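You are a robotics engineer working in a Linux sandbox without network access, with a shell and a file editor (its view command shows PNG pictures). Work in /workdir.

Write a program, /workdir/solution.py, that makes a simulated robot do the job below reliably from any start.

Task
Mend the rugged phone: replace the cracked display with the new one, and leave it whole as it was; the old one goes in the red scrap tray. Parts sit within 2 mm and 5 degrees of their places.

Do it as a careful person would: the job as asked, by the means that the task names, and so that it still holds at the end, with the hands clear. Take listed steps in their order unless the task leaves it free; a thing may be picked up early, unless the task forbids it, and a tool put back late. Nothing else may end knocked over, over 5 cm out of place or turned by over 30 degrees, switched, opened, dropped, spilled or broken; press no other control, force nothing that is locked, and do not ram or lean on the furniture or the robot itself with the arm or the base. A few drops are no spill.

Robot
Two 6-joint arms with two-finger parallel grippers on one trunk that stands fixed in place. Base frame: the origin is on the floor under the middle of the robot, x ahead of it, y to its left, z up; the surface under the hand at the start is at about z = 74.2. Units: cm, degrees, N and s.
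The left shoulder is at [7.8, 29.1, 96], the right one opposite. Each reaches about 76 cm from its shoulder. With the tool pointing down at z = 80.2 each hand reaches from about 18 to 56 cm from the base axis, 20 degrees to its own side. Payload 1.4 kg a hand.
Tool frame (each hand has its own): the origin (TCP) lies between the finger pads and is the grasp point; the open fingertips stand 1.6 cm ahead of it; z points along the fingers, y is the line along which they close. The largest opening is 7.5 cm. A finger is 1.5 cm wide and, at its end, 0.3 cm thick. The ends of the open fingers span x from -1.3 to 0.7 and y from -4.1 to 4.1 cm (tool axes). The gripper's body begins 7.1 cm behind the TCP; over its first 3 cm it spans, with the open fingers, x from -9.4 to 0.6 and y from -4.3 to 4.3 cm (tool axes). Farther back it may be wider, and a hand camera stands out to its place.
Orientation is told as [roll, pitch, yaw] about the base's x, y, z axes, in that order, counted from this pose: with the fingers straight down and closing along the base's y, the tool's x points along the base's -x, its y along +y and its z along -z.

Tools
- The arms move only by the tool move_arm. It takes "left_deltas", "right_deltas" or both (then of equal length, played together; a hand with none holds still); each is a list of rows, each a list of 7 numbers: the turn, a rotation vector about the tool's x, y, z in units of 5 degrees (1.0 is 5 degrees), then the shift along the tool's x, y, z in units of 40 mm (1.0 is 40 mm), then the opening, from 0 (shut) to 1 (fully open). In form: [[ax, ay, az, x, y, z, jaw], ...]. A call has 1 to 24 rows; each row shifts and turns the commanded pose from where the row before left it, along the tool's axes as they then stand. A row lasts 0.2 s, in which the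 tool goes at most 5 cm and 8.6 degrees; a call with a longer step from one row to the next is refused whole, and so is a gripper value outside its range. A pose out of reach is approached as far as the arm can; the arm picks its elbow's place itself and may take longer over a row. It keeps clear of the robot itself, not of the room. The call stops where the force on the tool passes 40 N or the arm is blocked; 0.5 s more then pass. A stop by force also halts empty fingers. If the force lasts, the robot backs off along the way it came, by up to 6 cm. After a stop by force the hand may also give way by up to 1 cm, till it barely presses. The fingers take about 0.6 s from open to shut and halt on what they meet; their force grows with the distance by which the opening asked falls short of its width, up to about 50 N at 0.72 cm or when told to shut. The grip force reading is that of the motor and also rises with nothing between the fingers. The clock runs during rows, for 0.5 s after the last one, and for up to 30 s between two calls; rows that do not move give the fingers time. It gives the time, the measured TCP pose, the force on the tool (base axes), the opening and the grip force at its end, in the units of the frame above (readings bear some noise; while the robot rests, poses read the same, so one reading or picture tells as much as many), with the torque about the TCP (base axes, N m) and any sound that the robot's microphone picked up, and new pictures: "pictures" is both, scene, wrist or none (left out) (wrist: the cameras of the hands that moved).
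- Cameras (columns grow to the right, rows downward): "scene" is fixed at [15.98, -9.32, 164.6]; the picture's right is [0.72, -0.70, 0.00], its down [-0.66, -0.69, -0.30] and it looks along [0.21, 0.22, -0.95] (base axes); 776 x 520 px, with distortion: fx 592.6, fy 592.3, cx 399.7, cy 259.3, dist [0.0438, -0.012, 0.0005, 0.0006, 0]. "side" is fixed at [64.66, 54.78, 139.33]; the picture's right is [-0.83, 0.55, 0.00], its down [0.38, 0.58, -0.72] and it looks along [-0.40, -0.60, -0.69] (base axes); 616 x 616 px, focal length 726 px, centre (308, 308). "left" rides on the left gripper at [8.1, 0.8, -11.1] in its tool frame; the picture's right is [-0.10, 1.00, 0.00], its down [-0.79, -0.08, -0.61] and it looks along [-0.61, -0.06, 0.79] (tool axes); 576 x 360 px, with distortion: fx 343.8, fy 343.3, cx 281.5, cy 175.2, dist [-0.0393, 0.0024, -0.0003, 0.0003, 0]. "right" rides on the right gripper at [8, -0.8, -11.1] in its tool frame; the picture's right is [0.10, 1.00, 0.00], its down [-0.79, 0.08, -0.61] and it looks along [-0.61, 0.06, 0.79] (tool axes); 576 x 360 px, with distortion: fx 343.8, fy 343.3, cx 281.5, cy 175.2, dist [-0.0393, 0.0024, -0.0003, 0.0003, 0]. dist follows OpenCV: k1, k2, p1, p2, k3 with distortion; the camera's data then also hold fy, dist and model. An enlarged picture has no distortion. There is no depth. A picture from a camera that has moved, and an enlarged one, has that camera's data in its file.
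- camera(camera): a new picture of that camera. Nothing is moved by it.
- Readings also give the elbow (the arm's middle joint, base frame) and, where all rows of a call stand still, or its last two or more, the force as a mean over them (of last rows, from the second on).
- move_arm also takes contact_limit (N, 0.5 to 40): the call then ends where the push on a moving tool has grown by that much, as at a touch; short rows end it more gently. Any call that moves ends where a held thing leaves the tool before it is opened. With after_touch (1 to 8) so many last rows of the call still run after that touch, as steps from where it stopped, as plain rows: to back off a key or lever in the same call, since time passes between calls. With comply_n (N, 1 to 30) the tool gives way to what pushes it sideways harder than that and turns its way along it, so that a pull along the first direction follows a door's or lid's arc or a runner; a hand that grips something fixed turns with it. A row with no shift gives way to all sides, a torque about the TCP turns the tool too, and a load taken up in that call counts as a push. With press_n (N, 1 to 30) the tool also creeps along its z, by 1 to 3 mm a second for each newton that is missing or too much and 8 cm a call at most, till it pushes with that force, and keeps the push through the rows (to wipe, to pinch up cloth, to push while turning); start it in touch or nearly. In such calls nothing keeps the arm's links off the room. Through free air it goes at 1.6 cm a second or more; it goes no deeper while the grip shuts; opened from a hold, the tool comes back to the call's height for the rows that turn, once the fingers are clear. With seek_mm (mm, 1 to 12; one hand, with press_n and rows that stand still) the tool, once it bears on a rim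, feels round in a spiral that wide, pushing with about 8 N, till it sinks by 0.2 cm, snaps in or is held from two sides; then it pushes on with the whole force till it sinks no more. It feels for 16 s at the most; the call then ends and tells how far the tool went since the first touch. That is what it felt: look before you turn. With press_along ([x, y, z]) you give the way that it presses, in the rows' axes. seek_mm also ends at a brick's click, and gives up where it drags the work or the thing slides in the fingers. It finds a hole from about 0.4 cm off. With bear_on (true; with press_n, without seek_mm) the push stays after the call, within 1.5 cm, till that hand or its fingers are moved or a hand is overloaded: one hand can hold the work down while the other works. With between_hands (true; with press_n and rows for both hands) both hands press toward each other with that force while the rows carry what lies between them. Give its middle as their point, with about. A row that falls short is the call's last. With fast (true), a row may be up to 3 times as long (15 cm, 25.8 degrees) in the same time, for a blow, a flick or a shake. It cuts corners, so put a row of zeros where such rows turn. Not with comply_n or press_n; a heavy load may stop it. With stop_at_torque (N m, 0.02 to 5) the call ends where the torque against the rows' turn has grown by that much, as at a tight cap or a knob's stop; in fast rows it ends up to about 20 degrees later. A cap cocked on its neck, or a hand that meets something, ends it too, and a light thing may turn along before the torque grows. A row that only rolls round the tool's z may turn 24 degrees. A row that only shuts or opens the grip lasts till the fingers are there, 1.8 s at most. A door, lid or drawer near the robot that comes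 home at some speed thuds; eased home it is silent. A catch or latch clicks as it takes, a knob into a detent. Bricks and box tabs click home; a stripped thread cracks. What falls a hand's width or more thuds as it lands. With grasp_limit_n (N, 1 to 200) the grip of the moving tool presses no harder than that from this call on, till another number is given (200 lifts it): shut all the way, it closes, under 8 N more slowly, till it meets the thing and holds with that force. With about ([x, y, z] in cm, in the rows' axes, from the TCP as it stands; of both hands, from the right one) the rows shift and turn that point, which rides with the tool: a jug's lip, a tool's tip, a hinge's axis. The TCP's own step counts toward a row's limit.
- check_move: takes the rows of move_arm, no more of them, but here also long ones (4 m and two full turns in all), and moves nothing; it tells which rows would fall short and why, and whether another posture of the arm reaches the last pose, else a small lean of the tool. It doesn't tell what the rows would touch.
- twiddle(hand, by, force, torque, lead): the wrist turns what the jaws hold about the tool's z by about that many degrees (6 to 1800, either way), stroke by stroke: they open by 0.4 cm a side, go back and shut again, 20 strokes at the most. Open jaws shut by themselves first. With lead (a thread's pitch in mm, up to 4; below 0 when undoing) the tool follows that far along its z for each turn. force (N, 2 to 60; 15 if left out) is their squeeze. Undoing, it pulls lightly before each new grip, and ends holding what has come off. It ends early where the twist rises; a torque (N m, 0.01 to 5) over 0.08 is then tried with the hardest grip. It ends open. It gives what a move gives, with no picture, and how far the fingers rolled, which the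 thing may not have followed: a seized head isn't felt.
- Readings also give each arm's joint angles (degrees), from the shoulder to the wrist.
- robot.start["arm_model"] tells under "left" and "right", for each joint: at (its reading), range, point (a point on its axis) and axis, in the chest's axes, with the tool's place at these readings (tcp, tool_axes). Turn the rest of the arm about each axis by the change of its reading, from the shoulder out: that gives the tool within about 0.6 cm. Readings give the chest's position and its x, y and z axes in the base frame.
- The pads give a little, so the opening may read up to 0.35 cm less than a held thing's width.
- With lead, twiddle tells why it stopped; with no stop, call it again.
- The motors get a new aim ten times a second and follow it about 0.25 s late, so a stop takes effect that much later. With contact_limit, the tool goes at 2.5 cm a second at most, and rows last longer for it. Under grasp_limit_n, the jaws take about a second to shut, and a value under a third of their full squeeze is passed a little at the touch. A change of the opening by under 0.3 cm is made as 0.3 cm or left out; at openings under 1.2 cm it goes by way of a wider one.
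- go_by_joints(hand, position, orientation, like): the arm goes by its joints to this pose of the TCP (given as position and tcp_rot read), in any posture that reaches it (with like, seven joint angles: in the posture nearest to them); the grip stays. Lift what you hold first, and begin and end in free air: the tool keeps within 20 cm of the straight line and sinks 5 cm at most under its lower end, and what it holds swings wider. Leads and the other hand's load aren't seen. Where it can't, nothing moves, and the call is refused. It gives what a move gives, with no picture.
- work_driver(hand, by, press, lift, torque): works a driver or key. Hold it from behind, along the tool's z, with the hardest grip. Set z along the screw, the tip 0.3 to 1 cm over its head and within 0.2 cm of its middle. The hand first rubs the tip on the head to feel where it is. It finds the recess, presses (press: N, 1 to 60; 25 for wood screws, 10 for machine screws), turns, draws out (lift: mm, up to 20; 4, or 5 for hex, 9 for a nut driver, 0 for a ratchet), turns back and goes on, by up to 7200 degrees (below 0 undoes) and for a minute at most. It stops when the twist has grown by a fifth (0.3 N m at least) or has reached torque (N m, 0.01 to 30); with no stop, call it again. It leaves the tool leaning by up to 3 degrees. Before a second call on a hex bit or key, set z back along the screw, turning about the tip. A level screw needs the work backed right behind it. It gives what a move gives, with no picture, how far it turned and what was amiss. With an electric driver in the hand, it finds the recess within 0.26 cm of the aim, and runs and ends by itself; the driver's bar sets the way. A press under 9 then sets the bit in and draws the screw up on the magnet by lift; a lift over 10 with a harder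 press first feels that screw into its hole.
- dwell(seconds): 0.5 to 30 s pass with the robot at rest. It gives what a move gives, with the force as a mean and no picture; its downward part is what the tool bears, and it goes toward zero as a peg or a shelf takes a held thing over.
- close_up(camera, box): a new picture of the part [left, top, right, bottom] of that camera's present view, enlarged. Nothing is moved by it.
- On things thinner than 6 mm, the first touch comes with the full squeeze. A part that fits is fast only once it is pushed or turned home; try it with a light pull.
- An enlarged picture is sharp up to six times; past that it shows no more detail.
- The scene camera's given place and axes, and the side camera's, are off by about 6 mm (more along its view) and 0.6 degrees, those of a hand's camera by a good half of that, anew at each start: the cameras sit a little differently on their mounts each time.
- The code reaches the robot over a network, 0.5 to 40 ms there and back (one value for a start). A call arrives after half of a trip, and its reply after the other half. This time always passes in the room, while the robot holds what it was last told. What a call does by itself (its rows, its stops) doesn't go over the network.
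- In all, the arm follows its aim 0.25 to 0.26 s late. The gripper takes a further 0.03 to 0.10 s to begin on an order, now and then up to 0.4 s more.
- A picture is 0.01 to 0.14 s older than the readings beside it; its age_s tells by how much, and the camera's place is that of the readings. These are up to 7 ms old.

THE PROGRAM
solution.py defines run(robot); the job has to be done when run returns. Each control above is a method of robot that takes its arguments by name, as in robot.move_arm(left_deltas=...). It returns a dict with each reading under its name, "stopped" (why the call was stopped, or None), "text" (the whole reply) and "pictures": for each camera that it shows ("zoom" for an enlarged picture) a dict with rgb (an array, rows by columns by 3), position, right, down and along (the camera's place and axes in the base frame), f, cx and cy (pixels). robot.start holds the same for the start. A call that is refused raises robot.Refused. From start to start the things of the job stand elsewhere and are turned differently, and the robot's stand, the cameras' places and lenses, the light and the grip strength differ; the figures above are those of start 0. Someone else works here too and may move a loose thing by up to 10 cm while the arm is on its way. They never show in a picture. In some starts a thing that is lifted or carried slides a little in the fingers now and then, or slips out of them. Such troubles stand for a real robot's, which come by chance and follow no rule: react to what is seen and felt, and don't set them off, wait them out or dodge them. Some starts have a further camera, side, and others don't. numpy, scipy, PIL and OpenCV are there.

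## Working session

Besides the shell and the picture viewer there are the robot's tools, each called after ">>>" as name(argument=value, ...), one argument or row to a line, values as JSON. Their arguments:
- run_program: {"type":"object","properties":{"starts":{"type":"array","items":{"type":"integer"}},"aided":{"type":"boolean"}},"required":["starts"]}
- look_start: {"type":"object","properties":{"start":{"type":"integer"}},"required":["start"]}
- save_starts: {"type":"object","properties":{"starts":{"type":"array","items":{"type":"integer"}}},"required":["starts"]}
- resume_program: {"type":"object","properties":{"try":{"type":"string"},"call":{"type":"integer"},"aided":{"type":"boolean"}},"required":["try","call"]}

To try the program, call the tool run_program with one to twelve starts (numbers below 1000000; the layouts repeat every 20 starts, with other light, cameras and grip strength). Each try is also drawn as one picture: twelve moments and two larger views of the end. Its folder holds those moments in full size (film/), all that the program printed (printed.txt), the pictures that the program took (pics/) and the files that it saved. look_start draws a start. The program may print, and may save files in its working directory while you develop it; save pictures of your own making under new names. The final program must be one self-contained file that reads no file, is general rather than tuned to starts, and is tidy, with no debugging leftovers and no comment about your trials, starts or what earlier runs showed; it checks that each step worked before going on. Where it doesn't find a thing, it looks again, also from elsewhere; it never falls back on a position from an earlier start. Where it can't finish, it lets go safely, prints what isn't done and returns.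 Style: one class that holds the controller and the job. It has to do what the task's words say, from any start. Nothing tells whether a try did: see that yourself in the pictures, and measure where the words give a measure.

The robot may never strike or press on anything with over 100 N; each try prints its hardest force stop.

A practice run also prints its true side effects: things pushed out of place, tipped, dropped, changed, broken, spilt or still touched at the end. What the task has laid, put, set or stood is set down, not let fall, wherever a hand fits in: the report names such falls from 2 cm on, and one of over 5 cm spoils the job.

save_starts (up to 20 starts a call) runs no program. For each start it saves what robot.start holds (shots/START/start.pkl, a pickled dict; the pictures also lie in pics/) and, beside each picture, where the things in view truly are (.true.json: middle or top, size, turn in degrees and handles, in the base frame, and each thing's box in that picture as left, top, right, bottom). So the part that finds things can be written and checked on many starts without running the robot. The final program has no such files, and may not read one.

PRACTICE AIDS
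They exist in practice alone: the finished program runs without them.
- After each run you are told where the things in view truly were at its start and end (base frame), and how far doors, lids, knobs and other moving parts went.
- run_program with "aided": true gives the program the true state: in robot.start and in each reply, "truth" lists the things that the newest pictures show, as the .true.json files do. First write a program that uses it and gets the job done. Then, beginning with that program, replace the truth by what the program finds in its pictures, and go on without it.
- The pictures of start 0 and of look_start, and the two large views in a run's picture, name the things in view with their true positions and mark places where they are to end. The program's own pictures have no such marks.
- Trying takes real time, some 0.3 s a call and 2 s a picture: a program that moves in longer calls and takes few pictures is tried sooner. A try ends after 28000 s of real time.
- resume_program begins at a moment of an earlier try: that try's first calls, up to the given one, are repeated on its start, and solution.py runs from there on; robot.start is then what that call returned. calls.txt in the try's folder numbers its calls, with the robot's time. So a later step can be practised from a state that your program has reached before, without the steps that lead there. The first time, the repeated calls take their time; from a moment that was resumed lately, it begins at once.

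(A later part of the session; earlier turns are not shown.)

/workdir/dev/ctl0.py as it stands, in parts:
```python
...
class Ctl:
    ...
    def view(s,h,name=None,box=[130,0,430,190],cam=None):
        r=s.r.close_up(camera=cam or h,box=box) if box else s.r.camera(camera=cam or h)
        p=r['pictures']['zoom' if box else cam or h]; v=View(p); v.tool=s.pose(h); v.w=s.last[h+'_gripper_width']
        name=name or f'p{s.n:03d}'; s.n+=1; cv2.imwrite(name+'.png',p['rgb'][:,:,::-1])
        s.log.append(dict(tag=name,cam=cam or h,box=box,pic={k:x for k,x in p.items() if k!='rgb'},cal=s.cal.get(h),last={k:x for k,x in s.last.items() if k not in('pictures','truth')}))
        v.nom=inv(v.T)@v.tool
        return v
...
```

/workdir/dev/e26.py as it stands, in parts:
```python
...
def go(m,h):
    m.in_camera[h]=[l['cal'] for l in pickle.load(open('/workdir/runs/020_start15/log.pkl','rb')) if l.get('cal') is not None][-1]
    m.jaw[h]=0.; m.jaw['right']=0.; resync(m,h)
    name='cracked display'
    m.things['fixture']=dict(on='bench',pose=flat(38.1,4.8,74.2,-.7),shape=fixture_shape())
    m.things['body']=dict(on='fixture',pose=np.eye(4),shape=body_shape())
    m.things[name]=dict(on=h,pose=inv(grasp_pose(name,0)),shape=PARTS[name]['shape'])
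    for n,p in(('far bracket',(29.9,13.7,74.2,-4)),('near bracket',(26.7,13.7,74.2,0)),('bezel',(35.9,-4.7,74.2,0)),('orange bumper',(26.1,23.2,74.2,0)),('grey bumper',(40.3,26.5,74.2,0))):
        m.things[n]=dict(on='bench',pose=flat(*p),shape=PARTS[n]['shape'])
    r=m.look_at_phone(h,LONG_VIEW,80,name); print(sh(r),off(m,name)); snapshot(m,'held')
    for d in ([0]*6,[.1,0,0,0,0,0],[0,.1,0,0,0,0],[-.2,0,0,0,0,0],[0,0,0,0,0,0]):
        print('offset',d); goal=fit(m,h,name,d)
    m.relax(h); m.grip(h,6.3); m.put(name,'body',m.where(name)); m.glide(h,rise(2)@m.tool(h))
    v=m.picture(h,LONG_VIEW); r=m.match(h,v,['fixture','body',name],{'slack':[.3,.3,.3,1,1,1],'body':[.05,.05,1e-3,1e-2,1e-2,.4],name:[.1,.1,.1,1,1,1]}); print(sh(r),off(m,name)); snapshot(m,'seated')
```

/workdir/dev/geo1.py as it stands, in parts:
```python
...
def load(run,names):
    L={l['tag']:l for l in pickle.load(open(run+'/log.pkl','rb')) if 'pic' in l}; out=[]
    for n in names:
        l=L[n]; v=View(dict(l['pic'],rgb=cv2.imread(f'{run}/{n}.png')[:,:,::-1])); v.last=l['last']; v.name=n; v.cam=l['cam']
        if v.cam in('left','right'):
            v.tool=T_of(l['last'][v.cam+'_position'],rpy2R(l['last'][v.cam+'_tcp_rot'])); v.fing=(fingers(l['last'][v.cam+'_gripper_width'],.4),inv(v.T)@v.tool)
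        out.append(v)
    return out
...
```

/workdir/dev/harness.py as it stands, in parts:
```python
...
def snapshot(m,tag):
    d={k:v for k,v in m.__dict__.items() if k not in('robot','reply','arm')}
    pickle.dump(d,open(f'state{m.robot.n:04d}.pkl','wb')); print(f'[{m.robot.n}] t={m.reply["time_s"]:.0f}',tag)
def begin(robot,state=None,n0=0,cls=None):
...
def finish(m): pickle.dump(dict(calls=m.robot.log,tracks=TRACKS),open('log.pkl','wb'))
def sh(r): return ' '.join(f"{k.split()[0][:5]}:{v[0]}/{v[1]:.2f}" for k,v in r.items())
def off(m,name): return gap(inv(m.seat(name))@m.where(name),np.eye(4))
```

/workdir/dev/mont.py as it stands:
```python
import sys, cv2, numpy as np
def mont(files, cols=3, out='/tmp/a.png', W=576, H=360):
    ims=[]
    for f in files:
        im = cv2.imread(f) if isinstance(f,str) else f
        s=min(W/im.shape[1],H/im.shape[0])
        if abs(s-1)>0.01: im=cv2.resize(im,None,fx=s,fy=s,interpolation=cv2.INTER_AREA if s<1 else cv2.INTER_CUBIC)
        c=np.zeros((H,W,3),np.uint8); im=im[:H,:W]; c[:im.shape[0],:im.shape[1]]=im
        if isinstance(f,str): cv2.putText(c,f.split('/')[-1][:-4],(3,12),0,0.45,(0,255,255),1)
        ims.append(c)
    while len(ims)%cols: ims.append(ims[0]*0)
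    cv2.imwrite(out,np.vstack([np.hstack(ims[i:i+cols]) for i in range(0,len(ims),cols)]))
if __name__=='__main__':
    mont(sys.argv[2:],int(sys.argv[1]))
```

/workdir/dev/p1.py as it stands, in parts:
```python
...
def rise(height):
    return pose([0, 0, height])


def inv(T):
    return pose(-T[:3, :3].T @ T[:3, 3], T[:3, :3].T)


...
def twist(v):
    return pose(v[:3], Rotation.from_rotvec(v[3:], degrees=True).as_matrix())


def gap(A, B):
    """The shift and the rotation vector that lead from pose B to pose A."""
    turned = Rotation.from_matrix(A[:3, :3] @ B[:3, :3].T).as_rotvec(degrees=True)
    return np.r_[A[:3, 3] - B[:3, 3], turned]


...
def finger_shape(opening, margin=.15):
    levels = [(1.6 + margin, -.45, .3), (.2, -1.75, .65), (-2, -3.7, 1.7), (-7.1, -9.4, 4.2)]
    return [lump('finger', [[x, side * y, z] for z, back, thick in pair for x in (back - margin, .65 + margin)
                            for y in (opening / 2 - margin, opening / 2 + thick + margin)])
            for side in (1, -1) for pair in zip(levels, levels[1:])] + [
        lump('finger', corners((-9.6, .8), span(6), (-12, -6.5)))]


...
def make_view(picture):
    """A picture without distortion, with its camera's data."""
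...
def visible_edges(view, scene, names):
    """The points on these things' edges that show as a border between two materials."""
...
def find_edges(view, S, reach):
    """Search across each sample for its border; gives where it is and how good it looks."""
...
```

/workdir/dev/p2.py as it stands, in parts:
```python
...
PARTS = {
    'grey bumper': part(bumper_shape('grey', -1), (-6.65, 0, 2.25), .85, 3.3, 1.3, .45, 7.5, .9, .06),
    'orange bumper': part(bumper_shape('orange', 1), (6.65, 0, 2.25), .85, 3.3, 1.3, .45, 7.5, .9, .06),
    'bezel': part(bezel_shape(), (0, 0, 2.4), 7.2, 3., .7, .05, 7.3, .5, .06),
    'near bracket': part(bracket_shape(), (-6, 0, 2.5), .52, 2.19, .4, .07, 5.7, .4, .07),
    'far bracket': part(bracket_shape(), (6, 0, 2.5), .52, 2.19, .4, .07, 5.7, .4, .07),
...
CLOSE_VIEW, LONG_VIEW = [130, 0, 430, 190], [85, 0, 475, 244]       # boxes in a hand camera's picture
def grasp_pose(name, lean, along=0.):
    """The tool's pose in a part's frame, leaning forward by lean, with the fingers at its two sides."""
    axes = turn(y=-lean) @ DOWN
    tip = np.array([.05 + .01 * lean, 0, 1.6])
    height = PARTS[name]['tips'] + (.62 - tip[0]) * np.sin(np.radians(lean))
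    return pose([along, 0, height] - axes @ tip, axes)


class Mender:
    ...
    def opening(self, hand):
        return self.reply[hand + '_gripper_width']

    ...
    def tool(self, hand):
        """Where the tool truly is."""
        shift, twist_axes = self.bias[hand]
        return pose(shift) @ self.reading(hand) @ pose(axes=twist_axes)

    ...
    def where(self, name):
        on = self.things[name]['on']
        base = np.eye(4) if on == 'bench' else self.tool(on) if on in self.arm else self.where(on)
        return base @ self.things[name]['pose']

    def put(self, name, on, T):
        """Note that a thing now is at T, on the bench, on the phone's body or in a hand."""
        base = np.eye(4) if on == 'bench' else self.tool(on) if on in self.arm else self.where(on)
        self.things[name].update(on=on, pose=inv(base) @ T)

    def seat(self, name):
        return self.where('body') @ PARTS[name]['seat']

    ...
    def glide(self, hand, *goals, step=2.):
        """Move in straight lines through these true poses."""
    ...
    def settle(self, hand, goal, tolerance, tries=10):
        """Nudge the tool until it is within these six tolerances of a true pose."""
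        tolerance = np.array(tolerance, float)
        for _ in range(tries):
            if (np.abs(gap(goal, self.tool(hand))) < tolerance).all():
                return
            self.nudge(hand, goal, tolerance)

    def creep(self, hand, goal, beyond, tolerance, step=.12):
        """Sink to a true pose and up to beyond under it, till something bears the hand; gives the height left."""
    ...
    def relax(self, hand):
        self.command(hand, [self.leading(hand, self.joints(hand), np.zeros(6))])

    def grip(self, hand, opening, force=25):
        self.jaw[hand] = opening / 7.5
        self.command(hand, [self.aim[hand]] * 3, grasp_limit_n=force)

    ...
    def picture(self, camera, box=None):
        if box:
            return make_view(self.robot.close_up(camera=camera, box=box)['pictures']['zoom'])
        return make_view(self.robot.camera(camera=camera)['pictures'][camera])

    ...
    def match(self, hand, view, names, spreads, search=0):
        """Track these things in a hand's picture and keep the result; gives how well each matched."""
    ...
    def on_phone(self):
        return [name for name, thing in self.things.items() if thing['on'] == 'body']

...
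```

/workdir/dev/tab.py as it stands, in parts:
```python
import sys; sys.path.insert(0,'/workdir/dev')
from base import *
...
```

```bash
cd /workdir; head -30 runs/026_start15/printed.txt; ls runs/026_start15/v*; rm -f /tmp/a.png; python3 dev/mont.py 3 runs/026_start15/v{0223,0263,0269,0289,0296,0310,0328,0335,0339}.png
```

```text
fixtu:64/1.00 body:8/1.00 crack:196/0.91 [-0.02  0.06  3.18  0.82  1.28  0.02]
[223] t=234 held
offset [0, 0, 0, 0, 0, 0]
 look fixtu:64/0.97 body:61/0.97 crack:94/0.83 [-0.31  0.31  1.2   0.24  0.16 -0.03] [-0.11 -0.    0.06 -0.1   0.14  0.23]
 look 227 fixtu:63/0.97 body:122/0.97 crack:95/0.81 [-0.2   0.02  0.37  0.24  0.98 -0.23]
  settled 231 [ 0.02  0.01  0.4  -0.26  0.08 -0.02]
 look 232 fixtu:61/1.00 body:94/0.98 crack:58/0.72 [ 0.02 -0.08  0.34 -0.46 -0.04 -0.15]
  settled 235 [-0.01 -0.03  0.45 -0.26  0.16  0.25]
 look 236 fixtu:62/1.00 body:128/0.72 crack:96/0.52 [-0.   -0.04  0.44 -0.42 -1.02  0.03]
  settled 237 [ 0.    0.05  0.38  0.48 -0.21  0.11]
 look 238 fixtu:62/1.00 body:95/0.88 crack:101/0.83 [-0.01 -0.08  0.45  0.11  1.1   0.34]
  settled 248 [-0.07  0.08  0.38  0.02  0.2  -0.06]
 crept 254 -0.04 [-0.02 -0.02 -0.04 -0.08  0.    0.14]
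 look fixtu:62/0.98 body:166/0.87 crack:134/0.61 [-0.05  0.01  0.03 -0.01 -0.6   0.13]
offset [0.1, 0, 0, 0, 0, 0]
 look fixtu:63/1.00 body:146/0.77 crack:108/0.83 [ 0.21 -0.12  1.48 -0.36  1.38 -0.35] [-0.02  0.04 -0.07 -0.04  2.01  0.54]
 look 259 fixtu:62/1.00 body:108/1.00 crack:133/0.82 [-0.04  0.05  0.54  0.02  0.41  0.23]
  settled 262 [ 0.08  0.01  0.48 -0.28  0.21 -0.08]
 look 263 fixtu:62/1.00 body:90/0.98 crack:133/0.58 [ 0.1  -0.02  0.39 -0.35 -0.54  0.17]
 crept 268 0.13 [ 0.16 -0.08  0.13 -0.05 -0.44  0.07]
 look fixtu:62/1.00 body:84/0.94 crack:96/0.75 [ 0.2  -0.13  0.27 -0.31 -1.81  0.06]
offset [0, 0.1, 0, 0, 0, 0]
 look fixtu:63/1.00 body:70/0.94 crack:92/0.77 [ 0.03 -0.08  1.15  0.29 -0.56 -0.27] [-0.1  -0.01  0.06 -0.09 -0.26  0.27]
 look 273 fixtu:62/1.00 body:98/0.96 crack:94/0.74 [-0.08  0.1   0.49 -0.08  0.05 -0.11]
  settled 283 [ 0.03  0.07  0.42  0.43 -0.35  0.17]
 look 284 fixtu:62/1.00 body:131/0.95 crack:135/0.80 [ 0.08  0.16  0.38  0.75 -0.83  0.25]
  settled 285 [ 0.05  0.1   0.42 -0.16 -0.33 -0.02]
 look 286 fixtu:62/1.00 body:130/0.95 crack:95/0.79 [-0.04  0.03  0.39 -0.1   0.01 -0.05]
  settled 288 [-0.02  0.07  0.37  0.3  -0.08 -0.06]
 look 289 fixtu:62/1.00 body:134/0.93 crack:100/0.75 [ 0.01  0.07  0.39  0.36 -0.58 -0.17]
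runs/026_start15/v0223.png
runs/026_start15/v0225.png
runs/026_start15/v0227.png
runs/026_start15/v0232.png
runs/026_start15/v0236.png
runs/026_start15/v0238.png
runs/026_start15/v0255.png
runs/026_start15/v0257.png
runs/026_start15/v0259.png
runs/026_start15/v0263.png
runs/026_start15/v0269.png
runs/026_start15/v0271.png
runs/026_start15/v0273.png
runs/026_start15/v0284.png
runs/026_start15/v0286.png
runs/026_start15/v0289.png
runs/026_start15/v0296.png
runs/026_start15/v0298.png
runs/026_start15/v0300.png
runs/026_start15/v0302.png
runs/026_start15/v0310.png
runs/026_start15/v0312.png
runs/026_start15/v0314.png
runs/026_start15/v0325.png
runs/026_start15/v0328.png
runs/026_start15/v0335.png
runs/026_start15/v0339.png
```

View /tmp/a.png

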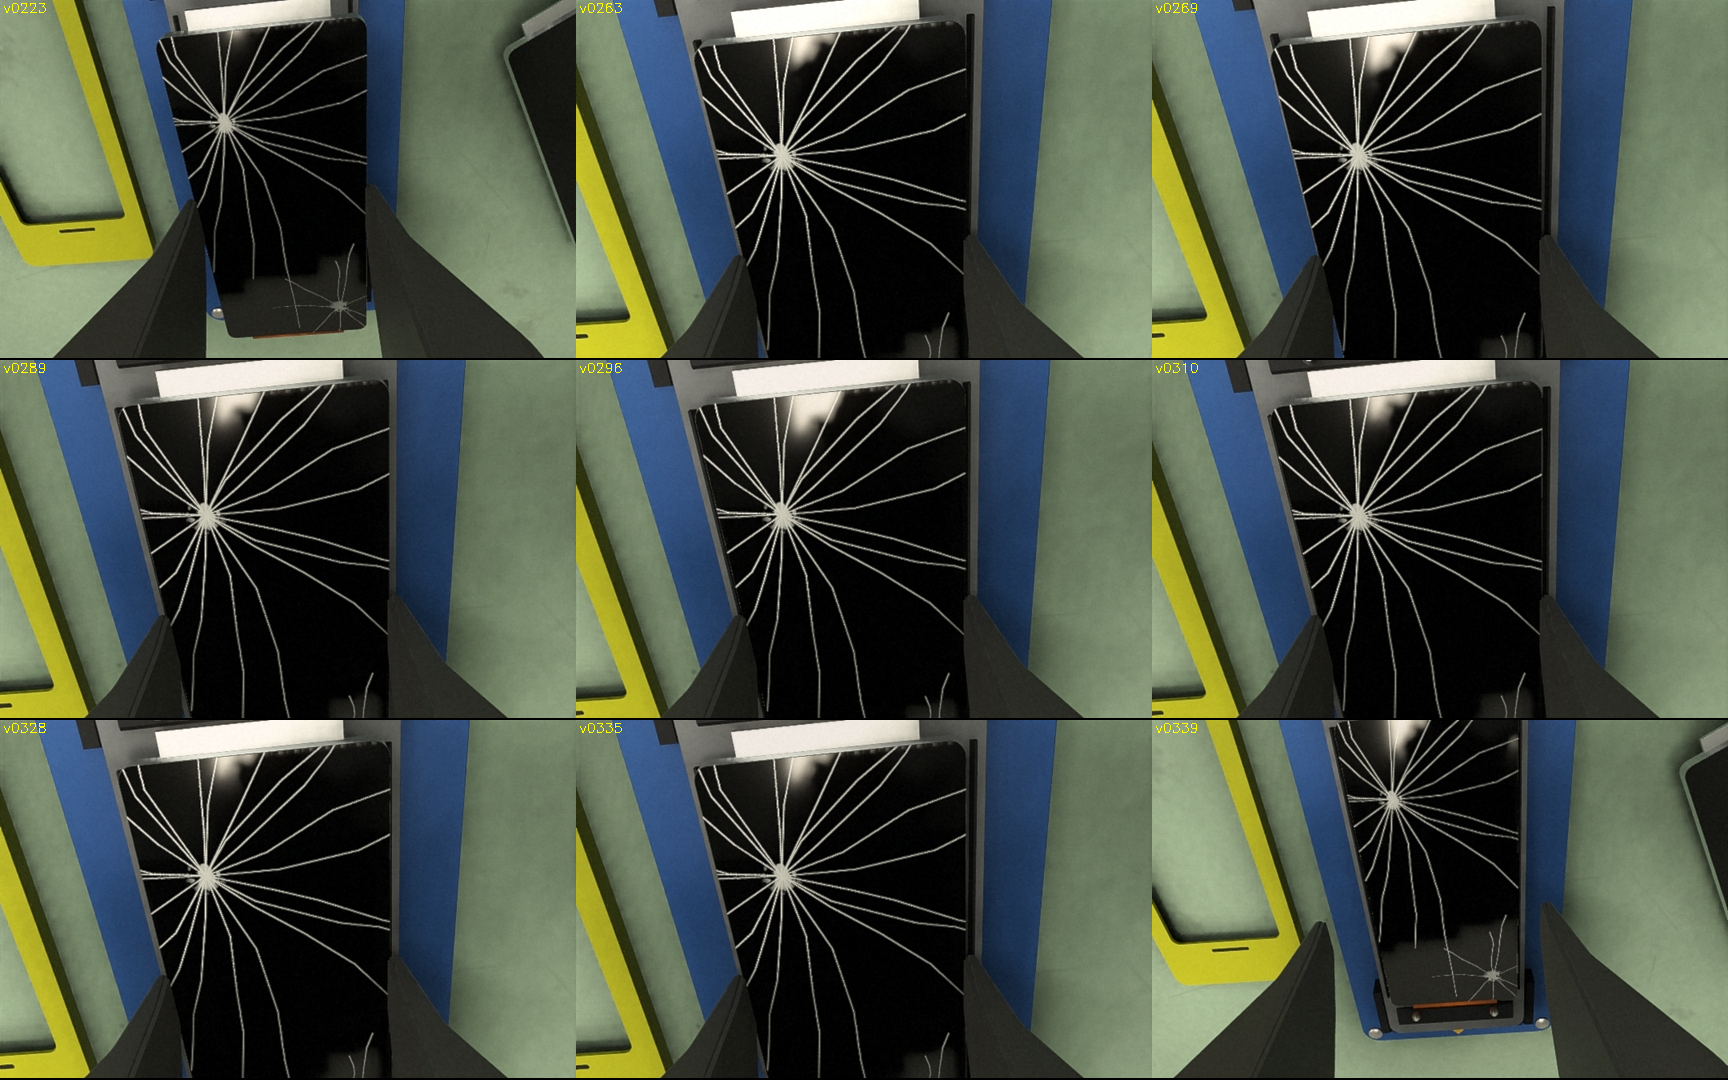

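```bash
cd /workdir; cat > dev/dv.py <<'EOF'
import sys,glob; sys.path.insert(0,'/workdir/dev')
exec(open('/workdir/dev/p1.py').read()); exec(open('/workdir/dev/p2.py').read())
import pickle
from mont import mont
np.set_printoptions(precision=2,suppress=True,linewidth=170)
def drawfit(view,scene,names,z=1):
    S=visible_edges(view,scene,names); M,q=find_edges(view,S,3)
    im=cv2.resize((255*(view['rgb'][:,:,::-1]/255)**.7).astype(np.uint8),None,fx=z,fy=z,interpolation=cv2.INTER_CUBIC)
    for i,u in enumerate(S['uv']):
        good=q[i]>.4 and abs((M[i]-u)@S['normal'][i])<1.3
        cv2.circle(im,tuple(np.round(((u+.5)*z-.5)*16).astype(int)),16,(0,255,0) if good else (255,0,255) if q[i]>.4 else (0,0,255),-1,cv2.LINE_AA,4)
    return im
def rundir(n): return glob.glob(f'/workdir/runs/{int(n):03d}_*')[0] if str(n).isdigit() else glob.glob(f'/workdir/runs/{n}*')[0]
def tracks(n): return pickle.load(open(rundir(n)+'/log.pkl','rb'))['tracks']
def loadview(n,t):
    k,cam,p=t['pic']; return make_view(dict(p,rgb=cv2.imread(f'{rundir(n)}/v{k:04d}.png')[:,:,::-1].copy()))
def dress(t,key='after'):
    sc={k:dict(on=v['on'],pose=v['pose'].copy()) for k,v in t[key].items()}
    for k,v in sc.items():
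        if k in PARTS: v['shape']=PARTS[k]['shape']
        elif k in('left','right'): v['shape']=finger_shape(t['w'][k],.15 if v['on']=='camera' else .6)
        elif k+'_shape' in globals(): v['shape']=globals()[k+'_shape']()
    return sc
def show(n,calls,z=1,cols=3):
    T=tracks(n); ims=[]
    for c in calls:
        ts=[t for t in T if t['pic'][0]==c]
        if not ts: ims.append(f'{rundir(n)}/v{c:04d}.png'); continue
        names=list(dict.fromkeys(sum([list(t['names']) for t in ts],[])))
        im=drawfit(loadview(n,ts[-1]),dress(ts[-1]),names,z); cv2.putText(im,str(c),(3,12),0,.45,(0,255,255),1); ims.append(im)
    mont(ims,cols,W=576*z,H=360*z)
if __name__=='__main__':
    show(sys.argv[1],[int(c) for c in sys.argv[4:]],int(sys.argv[2]),int(sys.argv[3]))
EOF
rm -f /tmp/a.png; python3 dev/dv.py 26 2 2 236 238 269 339
```

```text
(no output)
```

View /tmp/a.png

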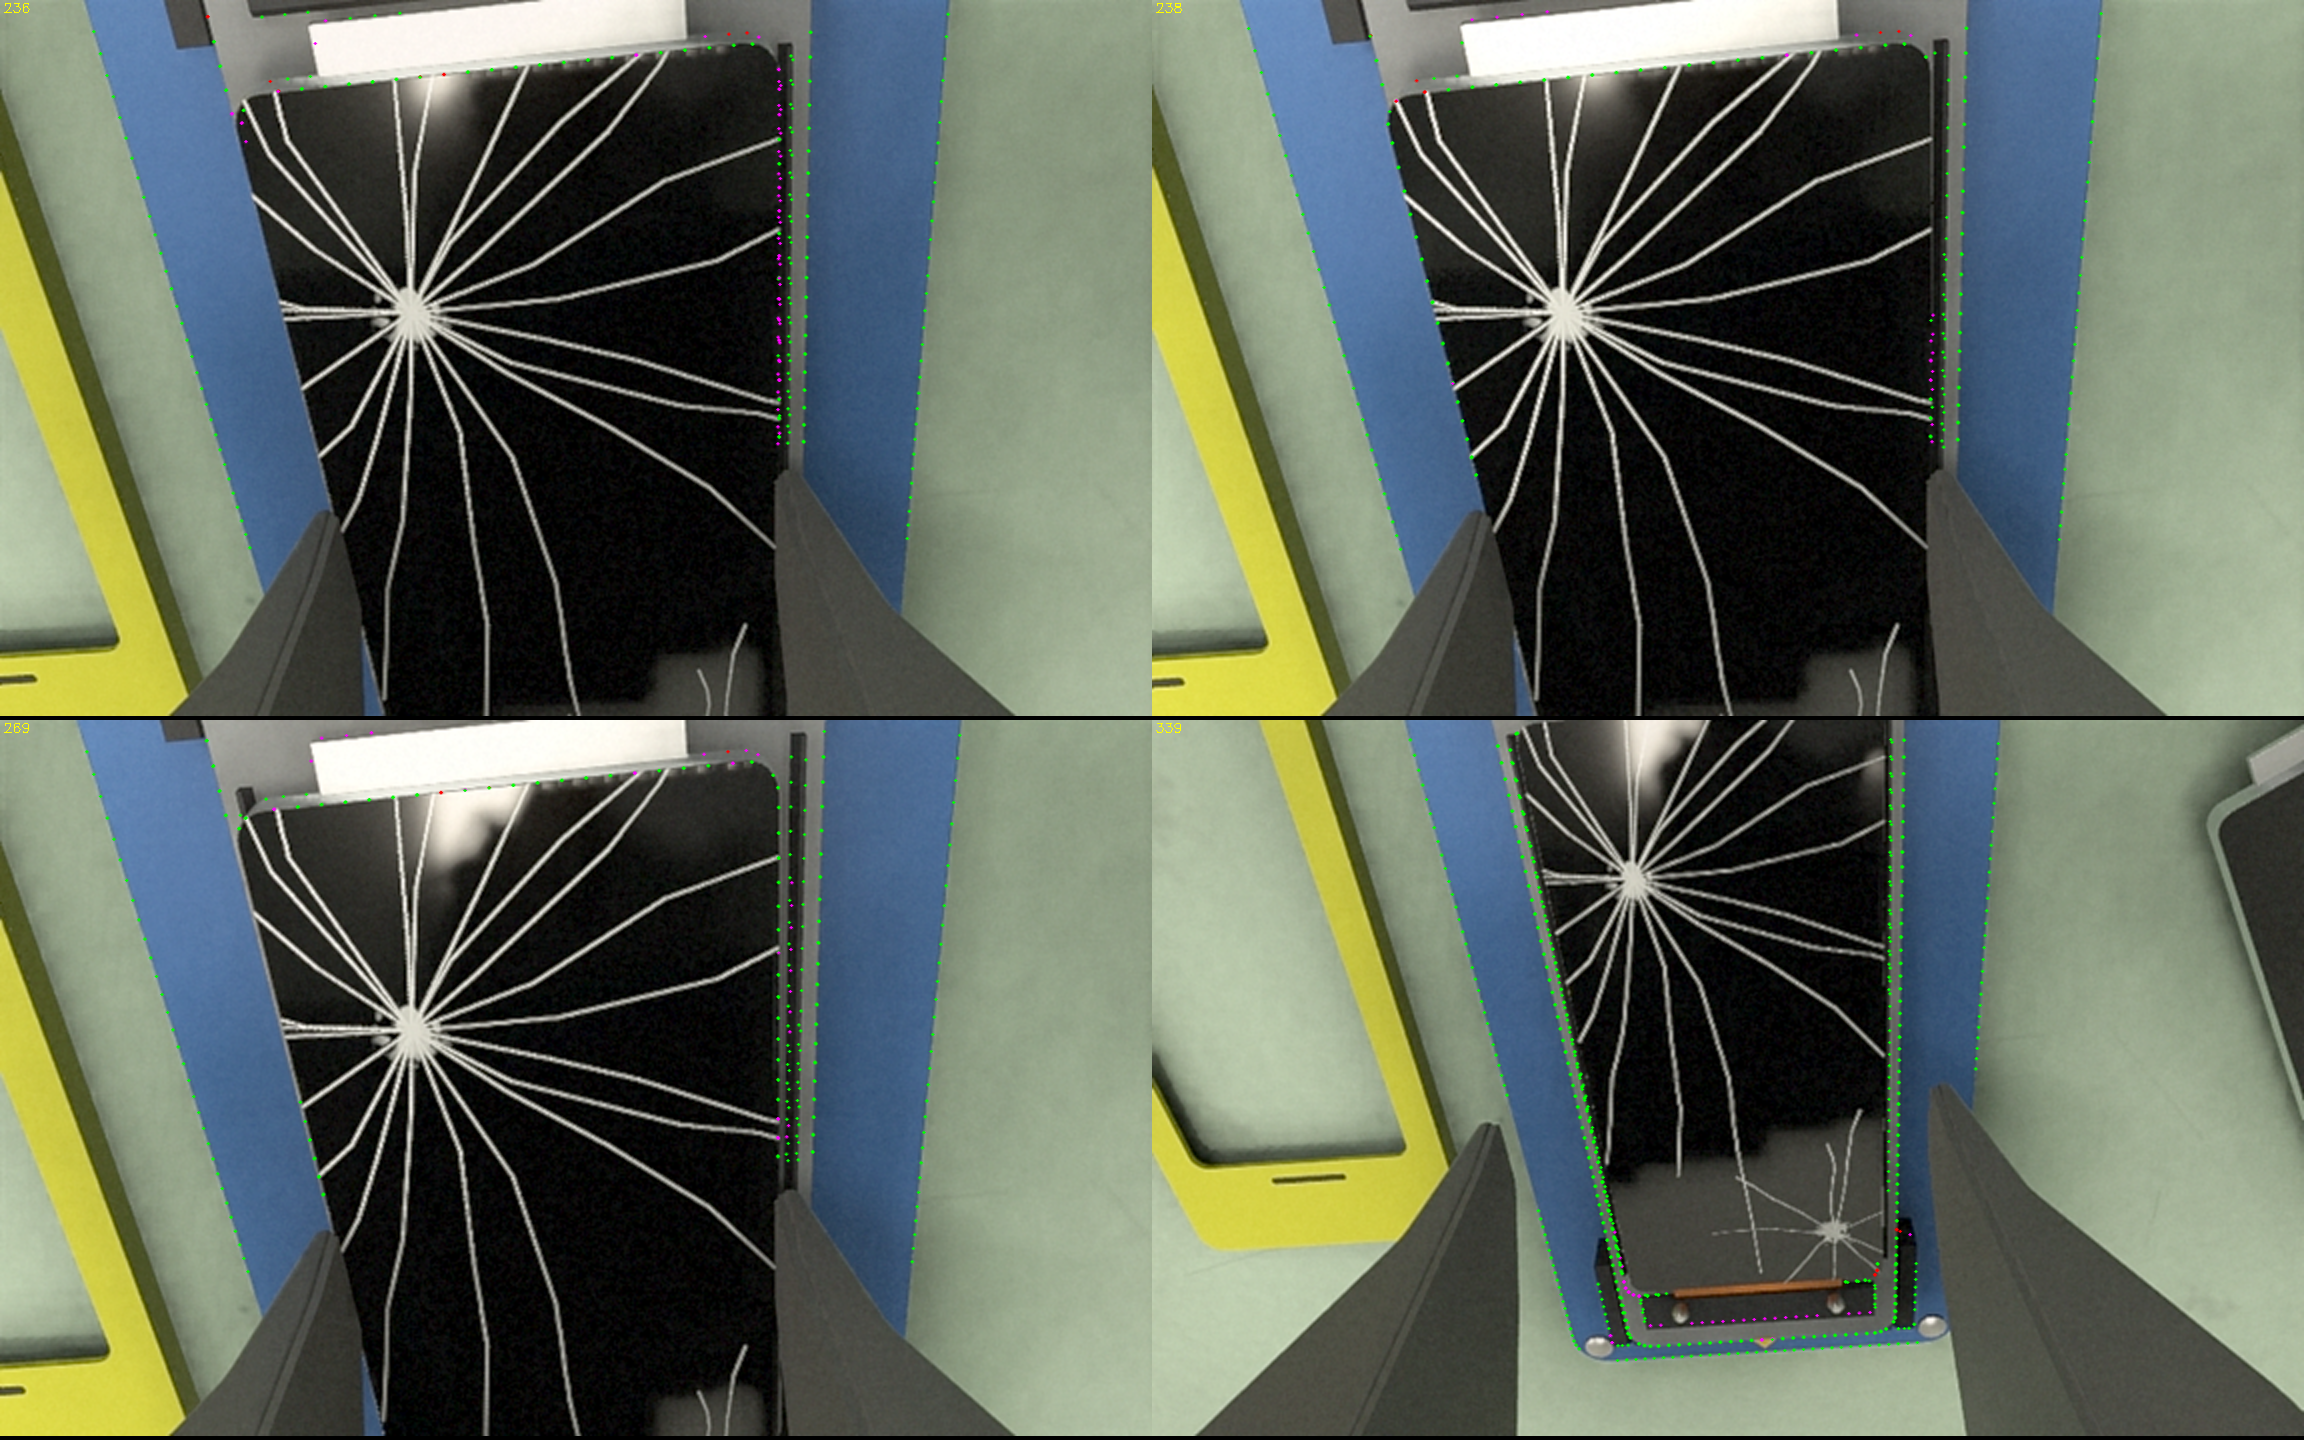

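```bash
cd /workdir; cat > dev/x1.py <<'EOF'
TOL=[.04,.04,.1,.5,.5,.25]
ROUGH=[.08,.08,.1,.7,.7,.7]
def look_part(m,h,name,box,search=0):
    v=m.picture(h,box); on=m.things[name]['on']
    if on=='bench': return m.match(h,v,[name,'fixture'],{'slack':[.2,.2,.3,.7,.7,.3] if search else [.1,.1,.1,.3,.3,.2],name:[1,1,1e-3,1e-2,1e-2,5]},search)
    return m.match(h,v,['fixture','body']+m.on_phone(),{'slack':[1,1,1,3,3,3] if search else [.2,.2,.2,.7,.7,.7],'body':[.05,.05,1e-3,1e-2,1e-2,.4],name:[.1,.1,.05,.5,.5,1]},search)
def take(m,h,name,along=0,lean=0,box=CLOSE_VIEW):
    G=grasp_pose(name,lean,along); goal=lambda z: rise(z)@m.where(name)@G; H=PARTS[name]['height']
    z=max(m.tool(h)[2,3],79.8); a=m.tool(h).copy(); a[2,3]=z; b=goal(0).copy(); b[2,3]=max(z,b[2,3]+2.5)
    m.glide(h,a,b,goal(2.5)); m.grip(h,PARTS[name]['opening'])
    r=look_part(m,h,name,box,60); print(' see',m.robot.n,sh(r),gap(m.where(name),np.eye(4)))
    m.glide(h,goal(H+.4),step=.7); m.settle(h,goal(H+.4),ROUGH,3)
    r=look_part(m,h,name,box); print(' see',m.robot.n,sh(r),gap(m.tool(h),goal(0)))
    m.settle(h,goal(H+.3),ROUGH,4)
    left=m.creep(h,goal(0),.0,ROUGH,.2); m.settle(h,goal(0),[.1,.1,.05,1,1,1],3); print(' down',m.robot.n,gap(m.tool(h),goal(0)))
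    r=look_part(m,h,name,box); print(' see',m.robot.n,sh(r),gap(m.tool(h),goal(0)))
    m.relax(h); m.grip(h,0); m.put(name,h,m.where(name))
    m.glide(h,rise(1.5)@m.tool(h),step=.5)
    r=m.match(h,m.picture(h,box),[name],{name:[.1,.15,.05,1,.5,2]}); print(' held',m.robot.n,m.opening(h),sh(r),gap(m.things[name]['pose']@G,np.eye(4)))
def look_fit(m,h,name,box,search=0):
    v=m.picture(h,box)
    r=m.match(h,v,['fixture','body']+m.on_phone(),{'slack':[1,1,1,3,3,3] if search else [.2,.2,.2,.7,.7,.7],'body':[.05,.05,1e-3,1e-2,1e-2,.4]},search)
    r.update(m.match(h,v,[name],{name:[.03,.02,.02,.1,.15,.15]})); return r
def carry(m,h,name,T):
    goal=T@inv(m.things[name]['pose']); a=m.tool(h).copy(); a[2,3]=b=max(a[2,3],goal[2,3]); c=goal.copy(); c[2,3]=b
    m.glide(h,a,c,goal)
def fit(m,h,name,d=np.zeros(6),box=CLOSE_VIEW,beyond=.3):
    goal=lambda z: rise(z)@m.seat(name)@twist(np.array(d,float))@inv(m.things[name]['pose'])
    e=PARTS[name]['entry']
    carry(m,h,name,rise(e+1.2)@m.seat(name)); r=look_fit(m,h,name,box,50); print(' look',m.robot.n,sh(r),off(m,name))
    m.glide(h,goal(e+.45),step=.5)
    for i in range(4):
        m.settle(h,goal(e+.3),TOL,6)
        r=look_fit(m,h,name,box); print(' look',m.robot.n,sh(r),off(m,name))
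        if (np.abs(gap(goal(e+.3),m.tool(h)))<1.5*np.array(TOL)).all(): break
    left=m.creep(h,goal(0),beyond,TOL); print(' crept',m.robot.n,round(left,2),off(m,name))
    r=look_fit(m,h,name,box); print(' look',m.robot.n,sh(r),off(m,name))
    return goal
def leave(m,h,name,box=CLOSE_VIEW):
    m.relax(h); m.put(name,'body',m.where(name)); m.grip(h,PARTS[name]['opening']); m.glide(h,rise(2)@m.tool(h),step=.7)
    r=look_part(m,h,name,box); print(' left',m.robot.n,sh(r),off(m,name)); snapshot(m,name)
EOF
cat > dev/e27.py <<'EOF'
def run(robot):
    m=begin(robot,'026_start15/state0339.pkl'); h='left'
    try: go(m,h)
    finally: finish(m)
def go(m,h):
    for name,ds in(('near bracket',([.15,0,0,0,0,0],[0,.15,0,0,0,0],[0]*6)),('far bracket',([-.2,0,0,0,0,0],[0]*6))):
        take(m,h,name)
        for d in ds: print(name,d); fit(m,h,name,d)
        leave(m,h,name)
    take(m,h,'bezel',-4,box=LONG_VIEW); snapshot(m,'bezel held')
EOF
cat dev/p1.py dev/p2.py dev/harness.py dev/x1.py dev/e27.py > solution.py
```

```text
(no output)
```

>>> resume_program(
  try="026_start15",
  call=339,
)

```text
start 15: the program ran to its end; ended at 450 s after 190 calls; force stops 0; side effects: rp bezel is still touched; picture: runs/027_start15/film.png
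truly, at the start (base frame, cm): rugged phone body middle [38.0, 4.5, 76.3], turned -90.0 degrees; new display middle [38.8, 16.9, 75.5], turned -63.0 degrees; phone bezel middle [38.0, 4.5, 77.0], turned -90.0 degrees; orange bumper middle [44.6, 4.5, 77.1], turned -90.0 degrees; grey bumper middle [31.4, 4.5, 77.1], turned -90.0 degrees; cracked display middle [38.0, 4.5, 76.8], turned -90.0 degrees; scrap top [38.0, -18.0, 74.6], turned -90.0 degrees; red scrap tray middle [38.0, -18.0, 75.4], turned -90.0 degrees; purple cloth middle [36.8, -43.2, 75.5], its own corners [[40.0, -36.5, 74.2], [33.7, -41.9, 74.1], [31.2, -53.6, 74.1], [47.6, -42.1, 74.1]], 25% lying open; screen rest middle [38.8, 16.9, 74.7], turned -66.0 degrees; leaflet middle [69.7, 0.6, 87.5], turned -88.0 degrees
truly, at the end (base frame, cm): rugged phone body middle [38.0, 4.5, 76.3], turned -90.0 degrees; new display middle [38.8, 16.9, 75.5], turned -63.0 degrees; display bracket middle [44.0, 4.5, 76.9], turned -90.0 degrees; display bracket middle [32.2, 4.4, 77.1], turned -90.0 degrees; phone bezel middle [36.0, -4.7, 75.9], turned -91.0 degrees; orange bumper middle [26.1, 23.2, 74.9], turned -90.0 degrees; grey bumper middle [40.3, 26.5, 74.9], turned -90.0 degrees; cracked display middle [38.0, 4.6, 76.8], turned -90.0 degrees; scrap top [38.0, -18.0, 74.6], turned -90.0 degrees; red scrap tray middle [38.0, -18.0, 75.4], turned -90.0 degrees; purple cloth middle [36.8, -43.2, 75.5], its own corners [[40.0, -36.5, 74.2], [33.7, -41.9, 74.1], [31.2, -53.6, 74.1], [47.6, -42.1, 74.1]], 25% lying open; leaflet middle [69.7, 0.6, 87.5], turned -88.0 degrees
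y:237/0.86 crack:80/0.45 near:75/0.33 [-0.14 -0.07  0.31 -0.06  0.31  0.09]
[421] t=371 near bracket
 see 424 far:94/0.40 fixtu:34/1.00 [30.05 14.14 74.2   0.    0.   -5.76]
 see 429 far:94/0.27 fixtu:22/1.00 [-0.25  0.1   0.57  0.21  0.72 -0.82]
 down 434 [ 0.   -0.06  0.05 -0.07 -0.16 -0.12]
 see 435 far:94/0.41 fixtu:20/1.00 [ 0.17 -0.03 -0.01  0.03 -0.15  0.17]
 held 439 4.32 far:82/0.54 [ 0.09  0.01  0.    0.11  0.15 -0.47]
far bracket [-0.2, 0, 0, 0, 0, 0]
 look 441 fixtu:92/0.98 body:204/0.75 crack:111/0.83 near:0/0.00 far:82/0.24 [ 0.33 -0.15  1.84 -0.19 -0.55 -0.14]
 look 444 fixtu:103/0.98 body:207/0.87 crack:77/0.87 near:0/0.00 far:82/0.61 [-0.39  0.03  0.65  0.5   0.02 -0.07]
 look 451 fixtu:103/0.99 body:177/0.84 crack:114/0.83 near:0/0.00 far:77/0.73 [-0.01 -0.22  1.   -0.18 -0.33 -0.04]
 look 458 fixtu:106/0.99 body:173/0.83 crack:114/0.83 near:0/0.00 far:79/0.66 [ 0.17 -0.28  0.86 -0.39 -0.75 -0.02]
 look 464 fixtu:102/0.98 body:209/0.88 crack:75/0.71 near:0/0.00 far:80/0.49 [-0.37  0.1   0.66  0.47 -0.18 -0.01]
 crept 467 0.62 [ 0.07 -0.2   0.62 -0.24 -0.67 -0.1 ]
 look 468 fixtu:102/0.99 body:167/0.83 crack:114/0.82 near:0/0.00 far:78/0.78 [ 0.12 -0.22  0.6  -0.15 -0.33 -0.33]
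far bracket [0, 0, 0, 0, 0, 0]
 look 470 fixtu:107/0.97 body:189/0.89 crack:111/0.87 near:0/0.00 far:62/0.63 [-0.33  0.06  0.95  0.35  0.41 -0.25]
 look 478 fixtu:102/0.99 body:176/0.83 crack:114/0.82 near:0/0.00 far:78/0.71 [ 0.08 -0.1   0.83 -0.03 -0.16 -0.23]
 look 481 fixtu:105/0.97 body:170/0.87 crack:112/0.87 near:0/0.00 far:74/0.55 [-0.08  0.06  0.62  0.34  0.01 -0.02]
 look 488 fixtu:99/0.99 body:174/0.82 crack:114/0.82 near:0/0.00 far:78/0.71 [ 0.1   0.06  0.74  0.48 -0.38  0.02]
 look 495 fixtu:101/0.99 body:179/0.83 crack:114/0.82 near:0/0.00 far:79/0.70 [ 0.06 -0.1   0.82 -0.15 -0.08 -0.26]
 crept 505 -0.06 [ 0.05  0.03 -0.06  0.15 -0.19 -0.06]
 look 506 fixtu:102/0.98 body:184/0.89 crack:68/0.63 near:0/0.00 far:65/0.55 [ 0.04  0.01  0.06  0.27 -0.52 -0.05]
 left 510 fixtu:128/0.98 body:264/0.89 crack:93/0.47 far:91/0.57 near:0/0.00 [ 0.01  0.02  0.14  0.27 -0.48 -0.25]
[510] t=434 far bracket
 see 513 bezel:280/0.99 fixtu:55/0.69 [35.91 -4.52 74.2   0.    0.   -1.13]
 see 517 bezel:212/0.92 fixtu:54/0.65 [-0.08 -0.1   1.08 -0.12  0.31 -0.14]
 down 524 [-0.03  0.05  0.05  0.17 -0.    0.06]
 see 525 bezel:193/0.86 fixtu:50/0.62 [-0.02  0.11  0.02  0.22  0.02 -0.13]
 held 529 5.94 bezel:148/0.92 [-0.07  0.01  0.01  0.18 -0.03  0.46]
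[529] t=450 bezel held
```

```bash
cd /workdir; cat runs/027_start15/printed.txt
```

```text
 see 342 near:94/0.40 fixtu:9/1.00 [26.88 13.94 74.2   0.    0.   -1.3 ]
 see 346 near:94/0.18 fixtu:3/0.00 [ 0.16 -0.01  0.86  0.12  0.11 -0.18]
 down 358 [-0.03 -0.02  0.04  0.21 -0.19  0.12]
 see 359 near:94/0.16 fixtu:0/0.00 [-0.13 -0.05  0.05  0.21 -0.2   0.12]
 held 363 4.28 near:79/0.16 [-0.11  0.09  0.08  0.07 -0.01  0.44]
near bracket [0.15, 0, 0, 0, 0, 0]
 look 365 fixtu:150/0.94 body:135/0.81 crack:4/0.00 near:66/0.24 [ 0.23  0.03  1.66 -0.64 -1.17 -0.44]
 look 370 fixtu:137/0.96 body:113/0.77 crack:0/0.00 near:76/0.17 [ 0.13 -0.02  0.69  0.19 -0.1  -0.12]
 crept 376 0.28 [ 0.29 -0.09  0.28  0.09 -0.3  -0.02]
 look 377 fixtu:137/0.96 body:107/0.77 crack:0/0.00 near:76/0.17 [ 0.24 -0.13  0.28  0.   -0.27 -0.11]
near bracket [0, 0.15, 0, 0, 0, 0]
 look 379 fixtu:148/0.95 body:132/0.80 crack:4/1.00 near:65/0.22 [ 0.21 -0.12  1.42 -0.19 -0.4  -0.12]
 look 385 fixtu:139/0.96 body:101/0.79 crack:3/0.33 near:77/0.14 [-0.01  0.17  0.65  0.27 -0.03 -0.13]
 crept 392 0.18 [ 0.09  0.07  0.18  0.08 -0.44 -0.02]
 look 393 fixtu:139/0.95 body:101/0.78 crack:36/0.03 near:62/0.19 [ 0.05  0.09  0.28 -0.04 -0.21 -0.04]
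near bracket [0, 0, 0, 0, 0, 0]
 look 395 fixtu:139/0.96 body:101/0.79 crack:20/0.10 near:79/0.15 [-0.06  0.17  0.69  0.43  0.32  0.16]
 look 403 fixtu:136/0.96 body:107/0.80 crack:0/0.00 near:77/0.14 [-0.04 -0.12  0.8  -0.43  0.12  0.06]
 look 406 fixtu:138/0.96 body:104/0.79 crack:38/0.03 near:79/0.15 [-0.07 -0.02  0.62 -0.03  0.09  0.09]
 look 408 fixtu:141/0.96 body:106/0.80 crack:0/0.00 near:76/0.16 [ 0.01  0.02  0.69  0.04 -0.16  0.1 ]
 crept 416 0.12 [-0.02  0.04  0.12  0.14 -0.06  0.1 ]
 look 417 fixtu:134/0.96 body:102/0.77 crack:36/0.94 near:62/0.19 [0.02 0.02 0.26 0.04 0.22 0.08]
 left 421 fixtu:143/0.94 body:237/0.86 crack:80/0.45 near:75/0.33 [-0.14 -0.07  0.31 -0.06  0.31  0.09]
[421] t=371 near bracket
 see 424 far:94/0.40 fixtu:34/1.00 [30.05 14.14 74.2   0.    0.   -5.76]
 see 429 far:94/0.27 fixtu:22/1.00 [-0.25  0.1   0.57  0.21  0.72 -0.82]
 down 434 [ 0.   -0.06  0.05 -0.07 -0.16 -0.12]
 see 435 far:94/0.41 fixtu:20/1.00 [ 0.17 -0.03 -0.01  0.03 -0.15  0.17]
 held 439 4.32 far:82/0.54 [ 0.09  0.01  0.    0.11  0.15 -0.47]
far bracket [-0.2, 0, 0, 0, 0, 0]
 look 441 fixtu:92/0.98 body:204/0.75 crack:111/0.83 near:0/0.00 far:82/0.24 [ 0.33 -0.15  1.84 -0.19 -0.55 -0.14]
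 look 444 fixtu:103/0.98 body:207/0.87 crack:77/0.87 near:0/0.00 far:82/0.61 [-0.39  0.03  0.65  0.5   0.02 -0.07]
 look 451 fixtu:103/0.99 body:177/0.84 crack:114/0.83 near:0/0.00 far:77/0.73 [-0.01 -0.22  1.   -0.18 -0.33 -0.04]
 look 458 fixtu:106/0.99 body:173/0.83 crack:114/0.83 near:0/0.00 far:79/0.66 [ 0.17 -0.28  0.86 -0.39 -0.75 -0.02]
 look 464 fixtu:102/0.98 body:209/0.88 crack:75/0.71 near:0/0.00 far:80/0.49 [-0.37  0.1   0.66  0.47 -0.18 -0.01]
 crept 467 0.62 [ 0.07 -0.2   0.62 -0.24 -0.67 -0.1 ]
 look 468 fixtu:102/0.99 body:167/0.83 crack:114/0.82 near:0/0.00 far:78/0.78 [ 0.12 -0.22  0.6  -0.15 -0.33 -0.33]
far bracket [0, 0, 0, 0, 0, 0]
 look 470 fixtu:107/0.97 body:189/0.89 crack:111/0.87 near:0/0.00 far:62/0.63 [-0.33  0.06  0.95  0.35  0.41 -0.25]
 look 478 fixtu:102/0.99 body:176/0.83 crack:114/0.82 near:0/0.00 far:78/0.71 [ 0.08 -0.1   0.83 -0.03 -0.16 -0.23]
 look 481 fixtu:105/0.97 body:170/0.87 crack:112/0.87 near:0/0.00 far:74/0.55 [-0.08  0.06  0.62  0.34  0.01 -0.02]
 look 488 fixtu:99/0.99 body:174/0.82 crack:114/0.82 near:0/0.00 far:78/0.71 [ 0.1   0.06  0.74  0.48 -0.38  0.02]
 look 495 fixtu:101/0.99 body:179/0.83 crack:114/0.82 near:0/0.00 far:79/0.70 [ 0.06 -0.1   0.82 -0.15 -0.08 -0.26]
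 crept 505 -0.06 [ 0.05  0.03 -0.06  0.15 -0.19 -0.06]
 look 506 fixtu:102/0.98 body:184/0.89 crack:68/0.63 near:0/0.00 far:65/0.55 [ 0.04  0.01  0.06  0.27 -0.52 -0.05]
 left 510 fixtu:128/0.98 body:264/0.89 crack:93/0.47 far:91/0.57 near:0/0.00 [ 0.01  0.02  0.14  0.27 -0.48 -0.25]
[510] t=434 far bracket
 see 513 bezel:280/0.99 fixtu:55/0.69 [35.91 -4.52 74.2   0.    0.   -1.13]
 see 517 bezel:212/0.92 fixtu:54/0.65 [-0.08 -0.1   1.08 -0.12  0.31 -0.14]
 down 524 [-0.03  0.05  0.05  0.17 -0.    0.06]
 see 525 bezel:193/0.86 fixtu:50/0.62 [-0.02  0.11  0.02  0.22  0.02 -0.13]
 held 529 5.94 bezel:148/0.92 [-0.07  0.01  0.01  0.18 -0.03  0.46]
[529] t=450 bezel held
```

```bash
cd /workdir; rm -f /tmp/a.png; python3 dev/dv.py 27 1 3 342 346 359 363 370 417 421 429 439 444 506 510
```

```text
(no output)
```

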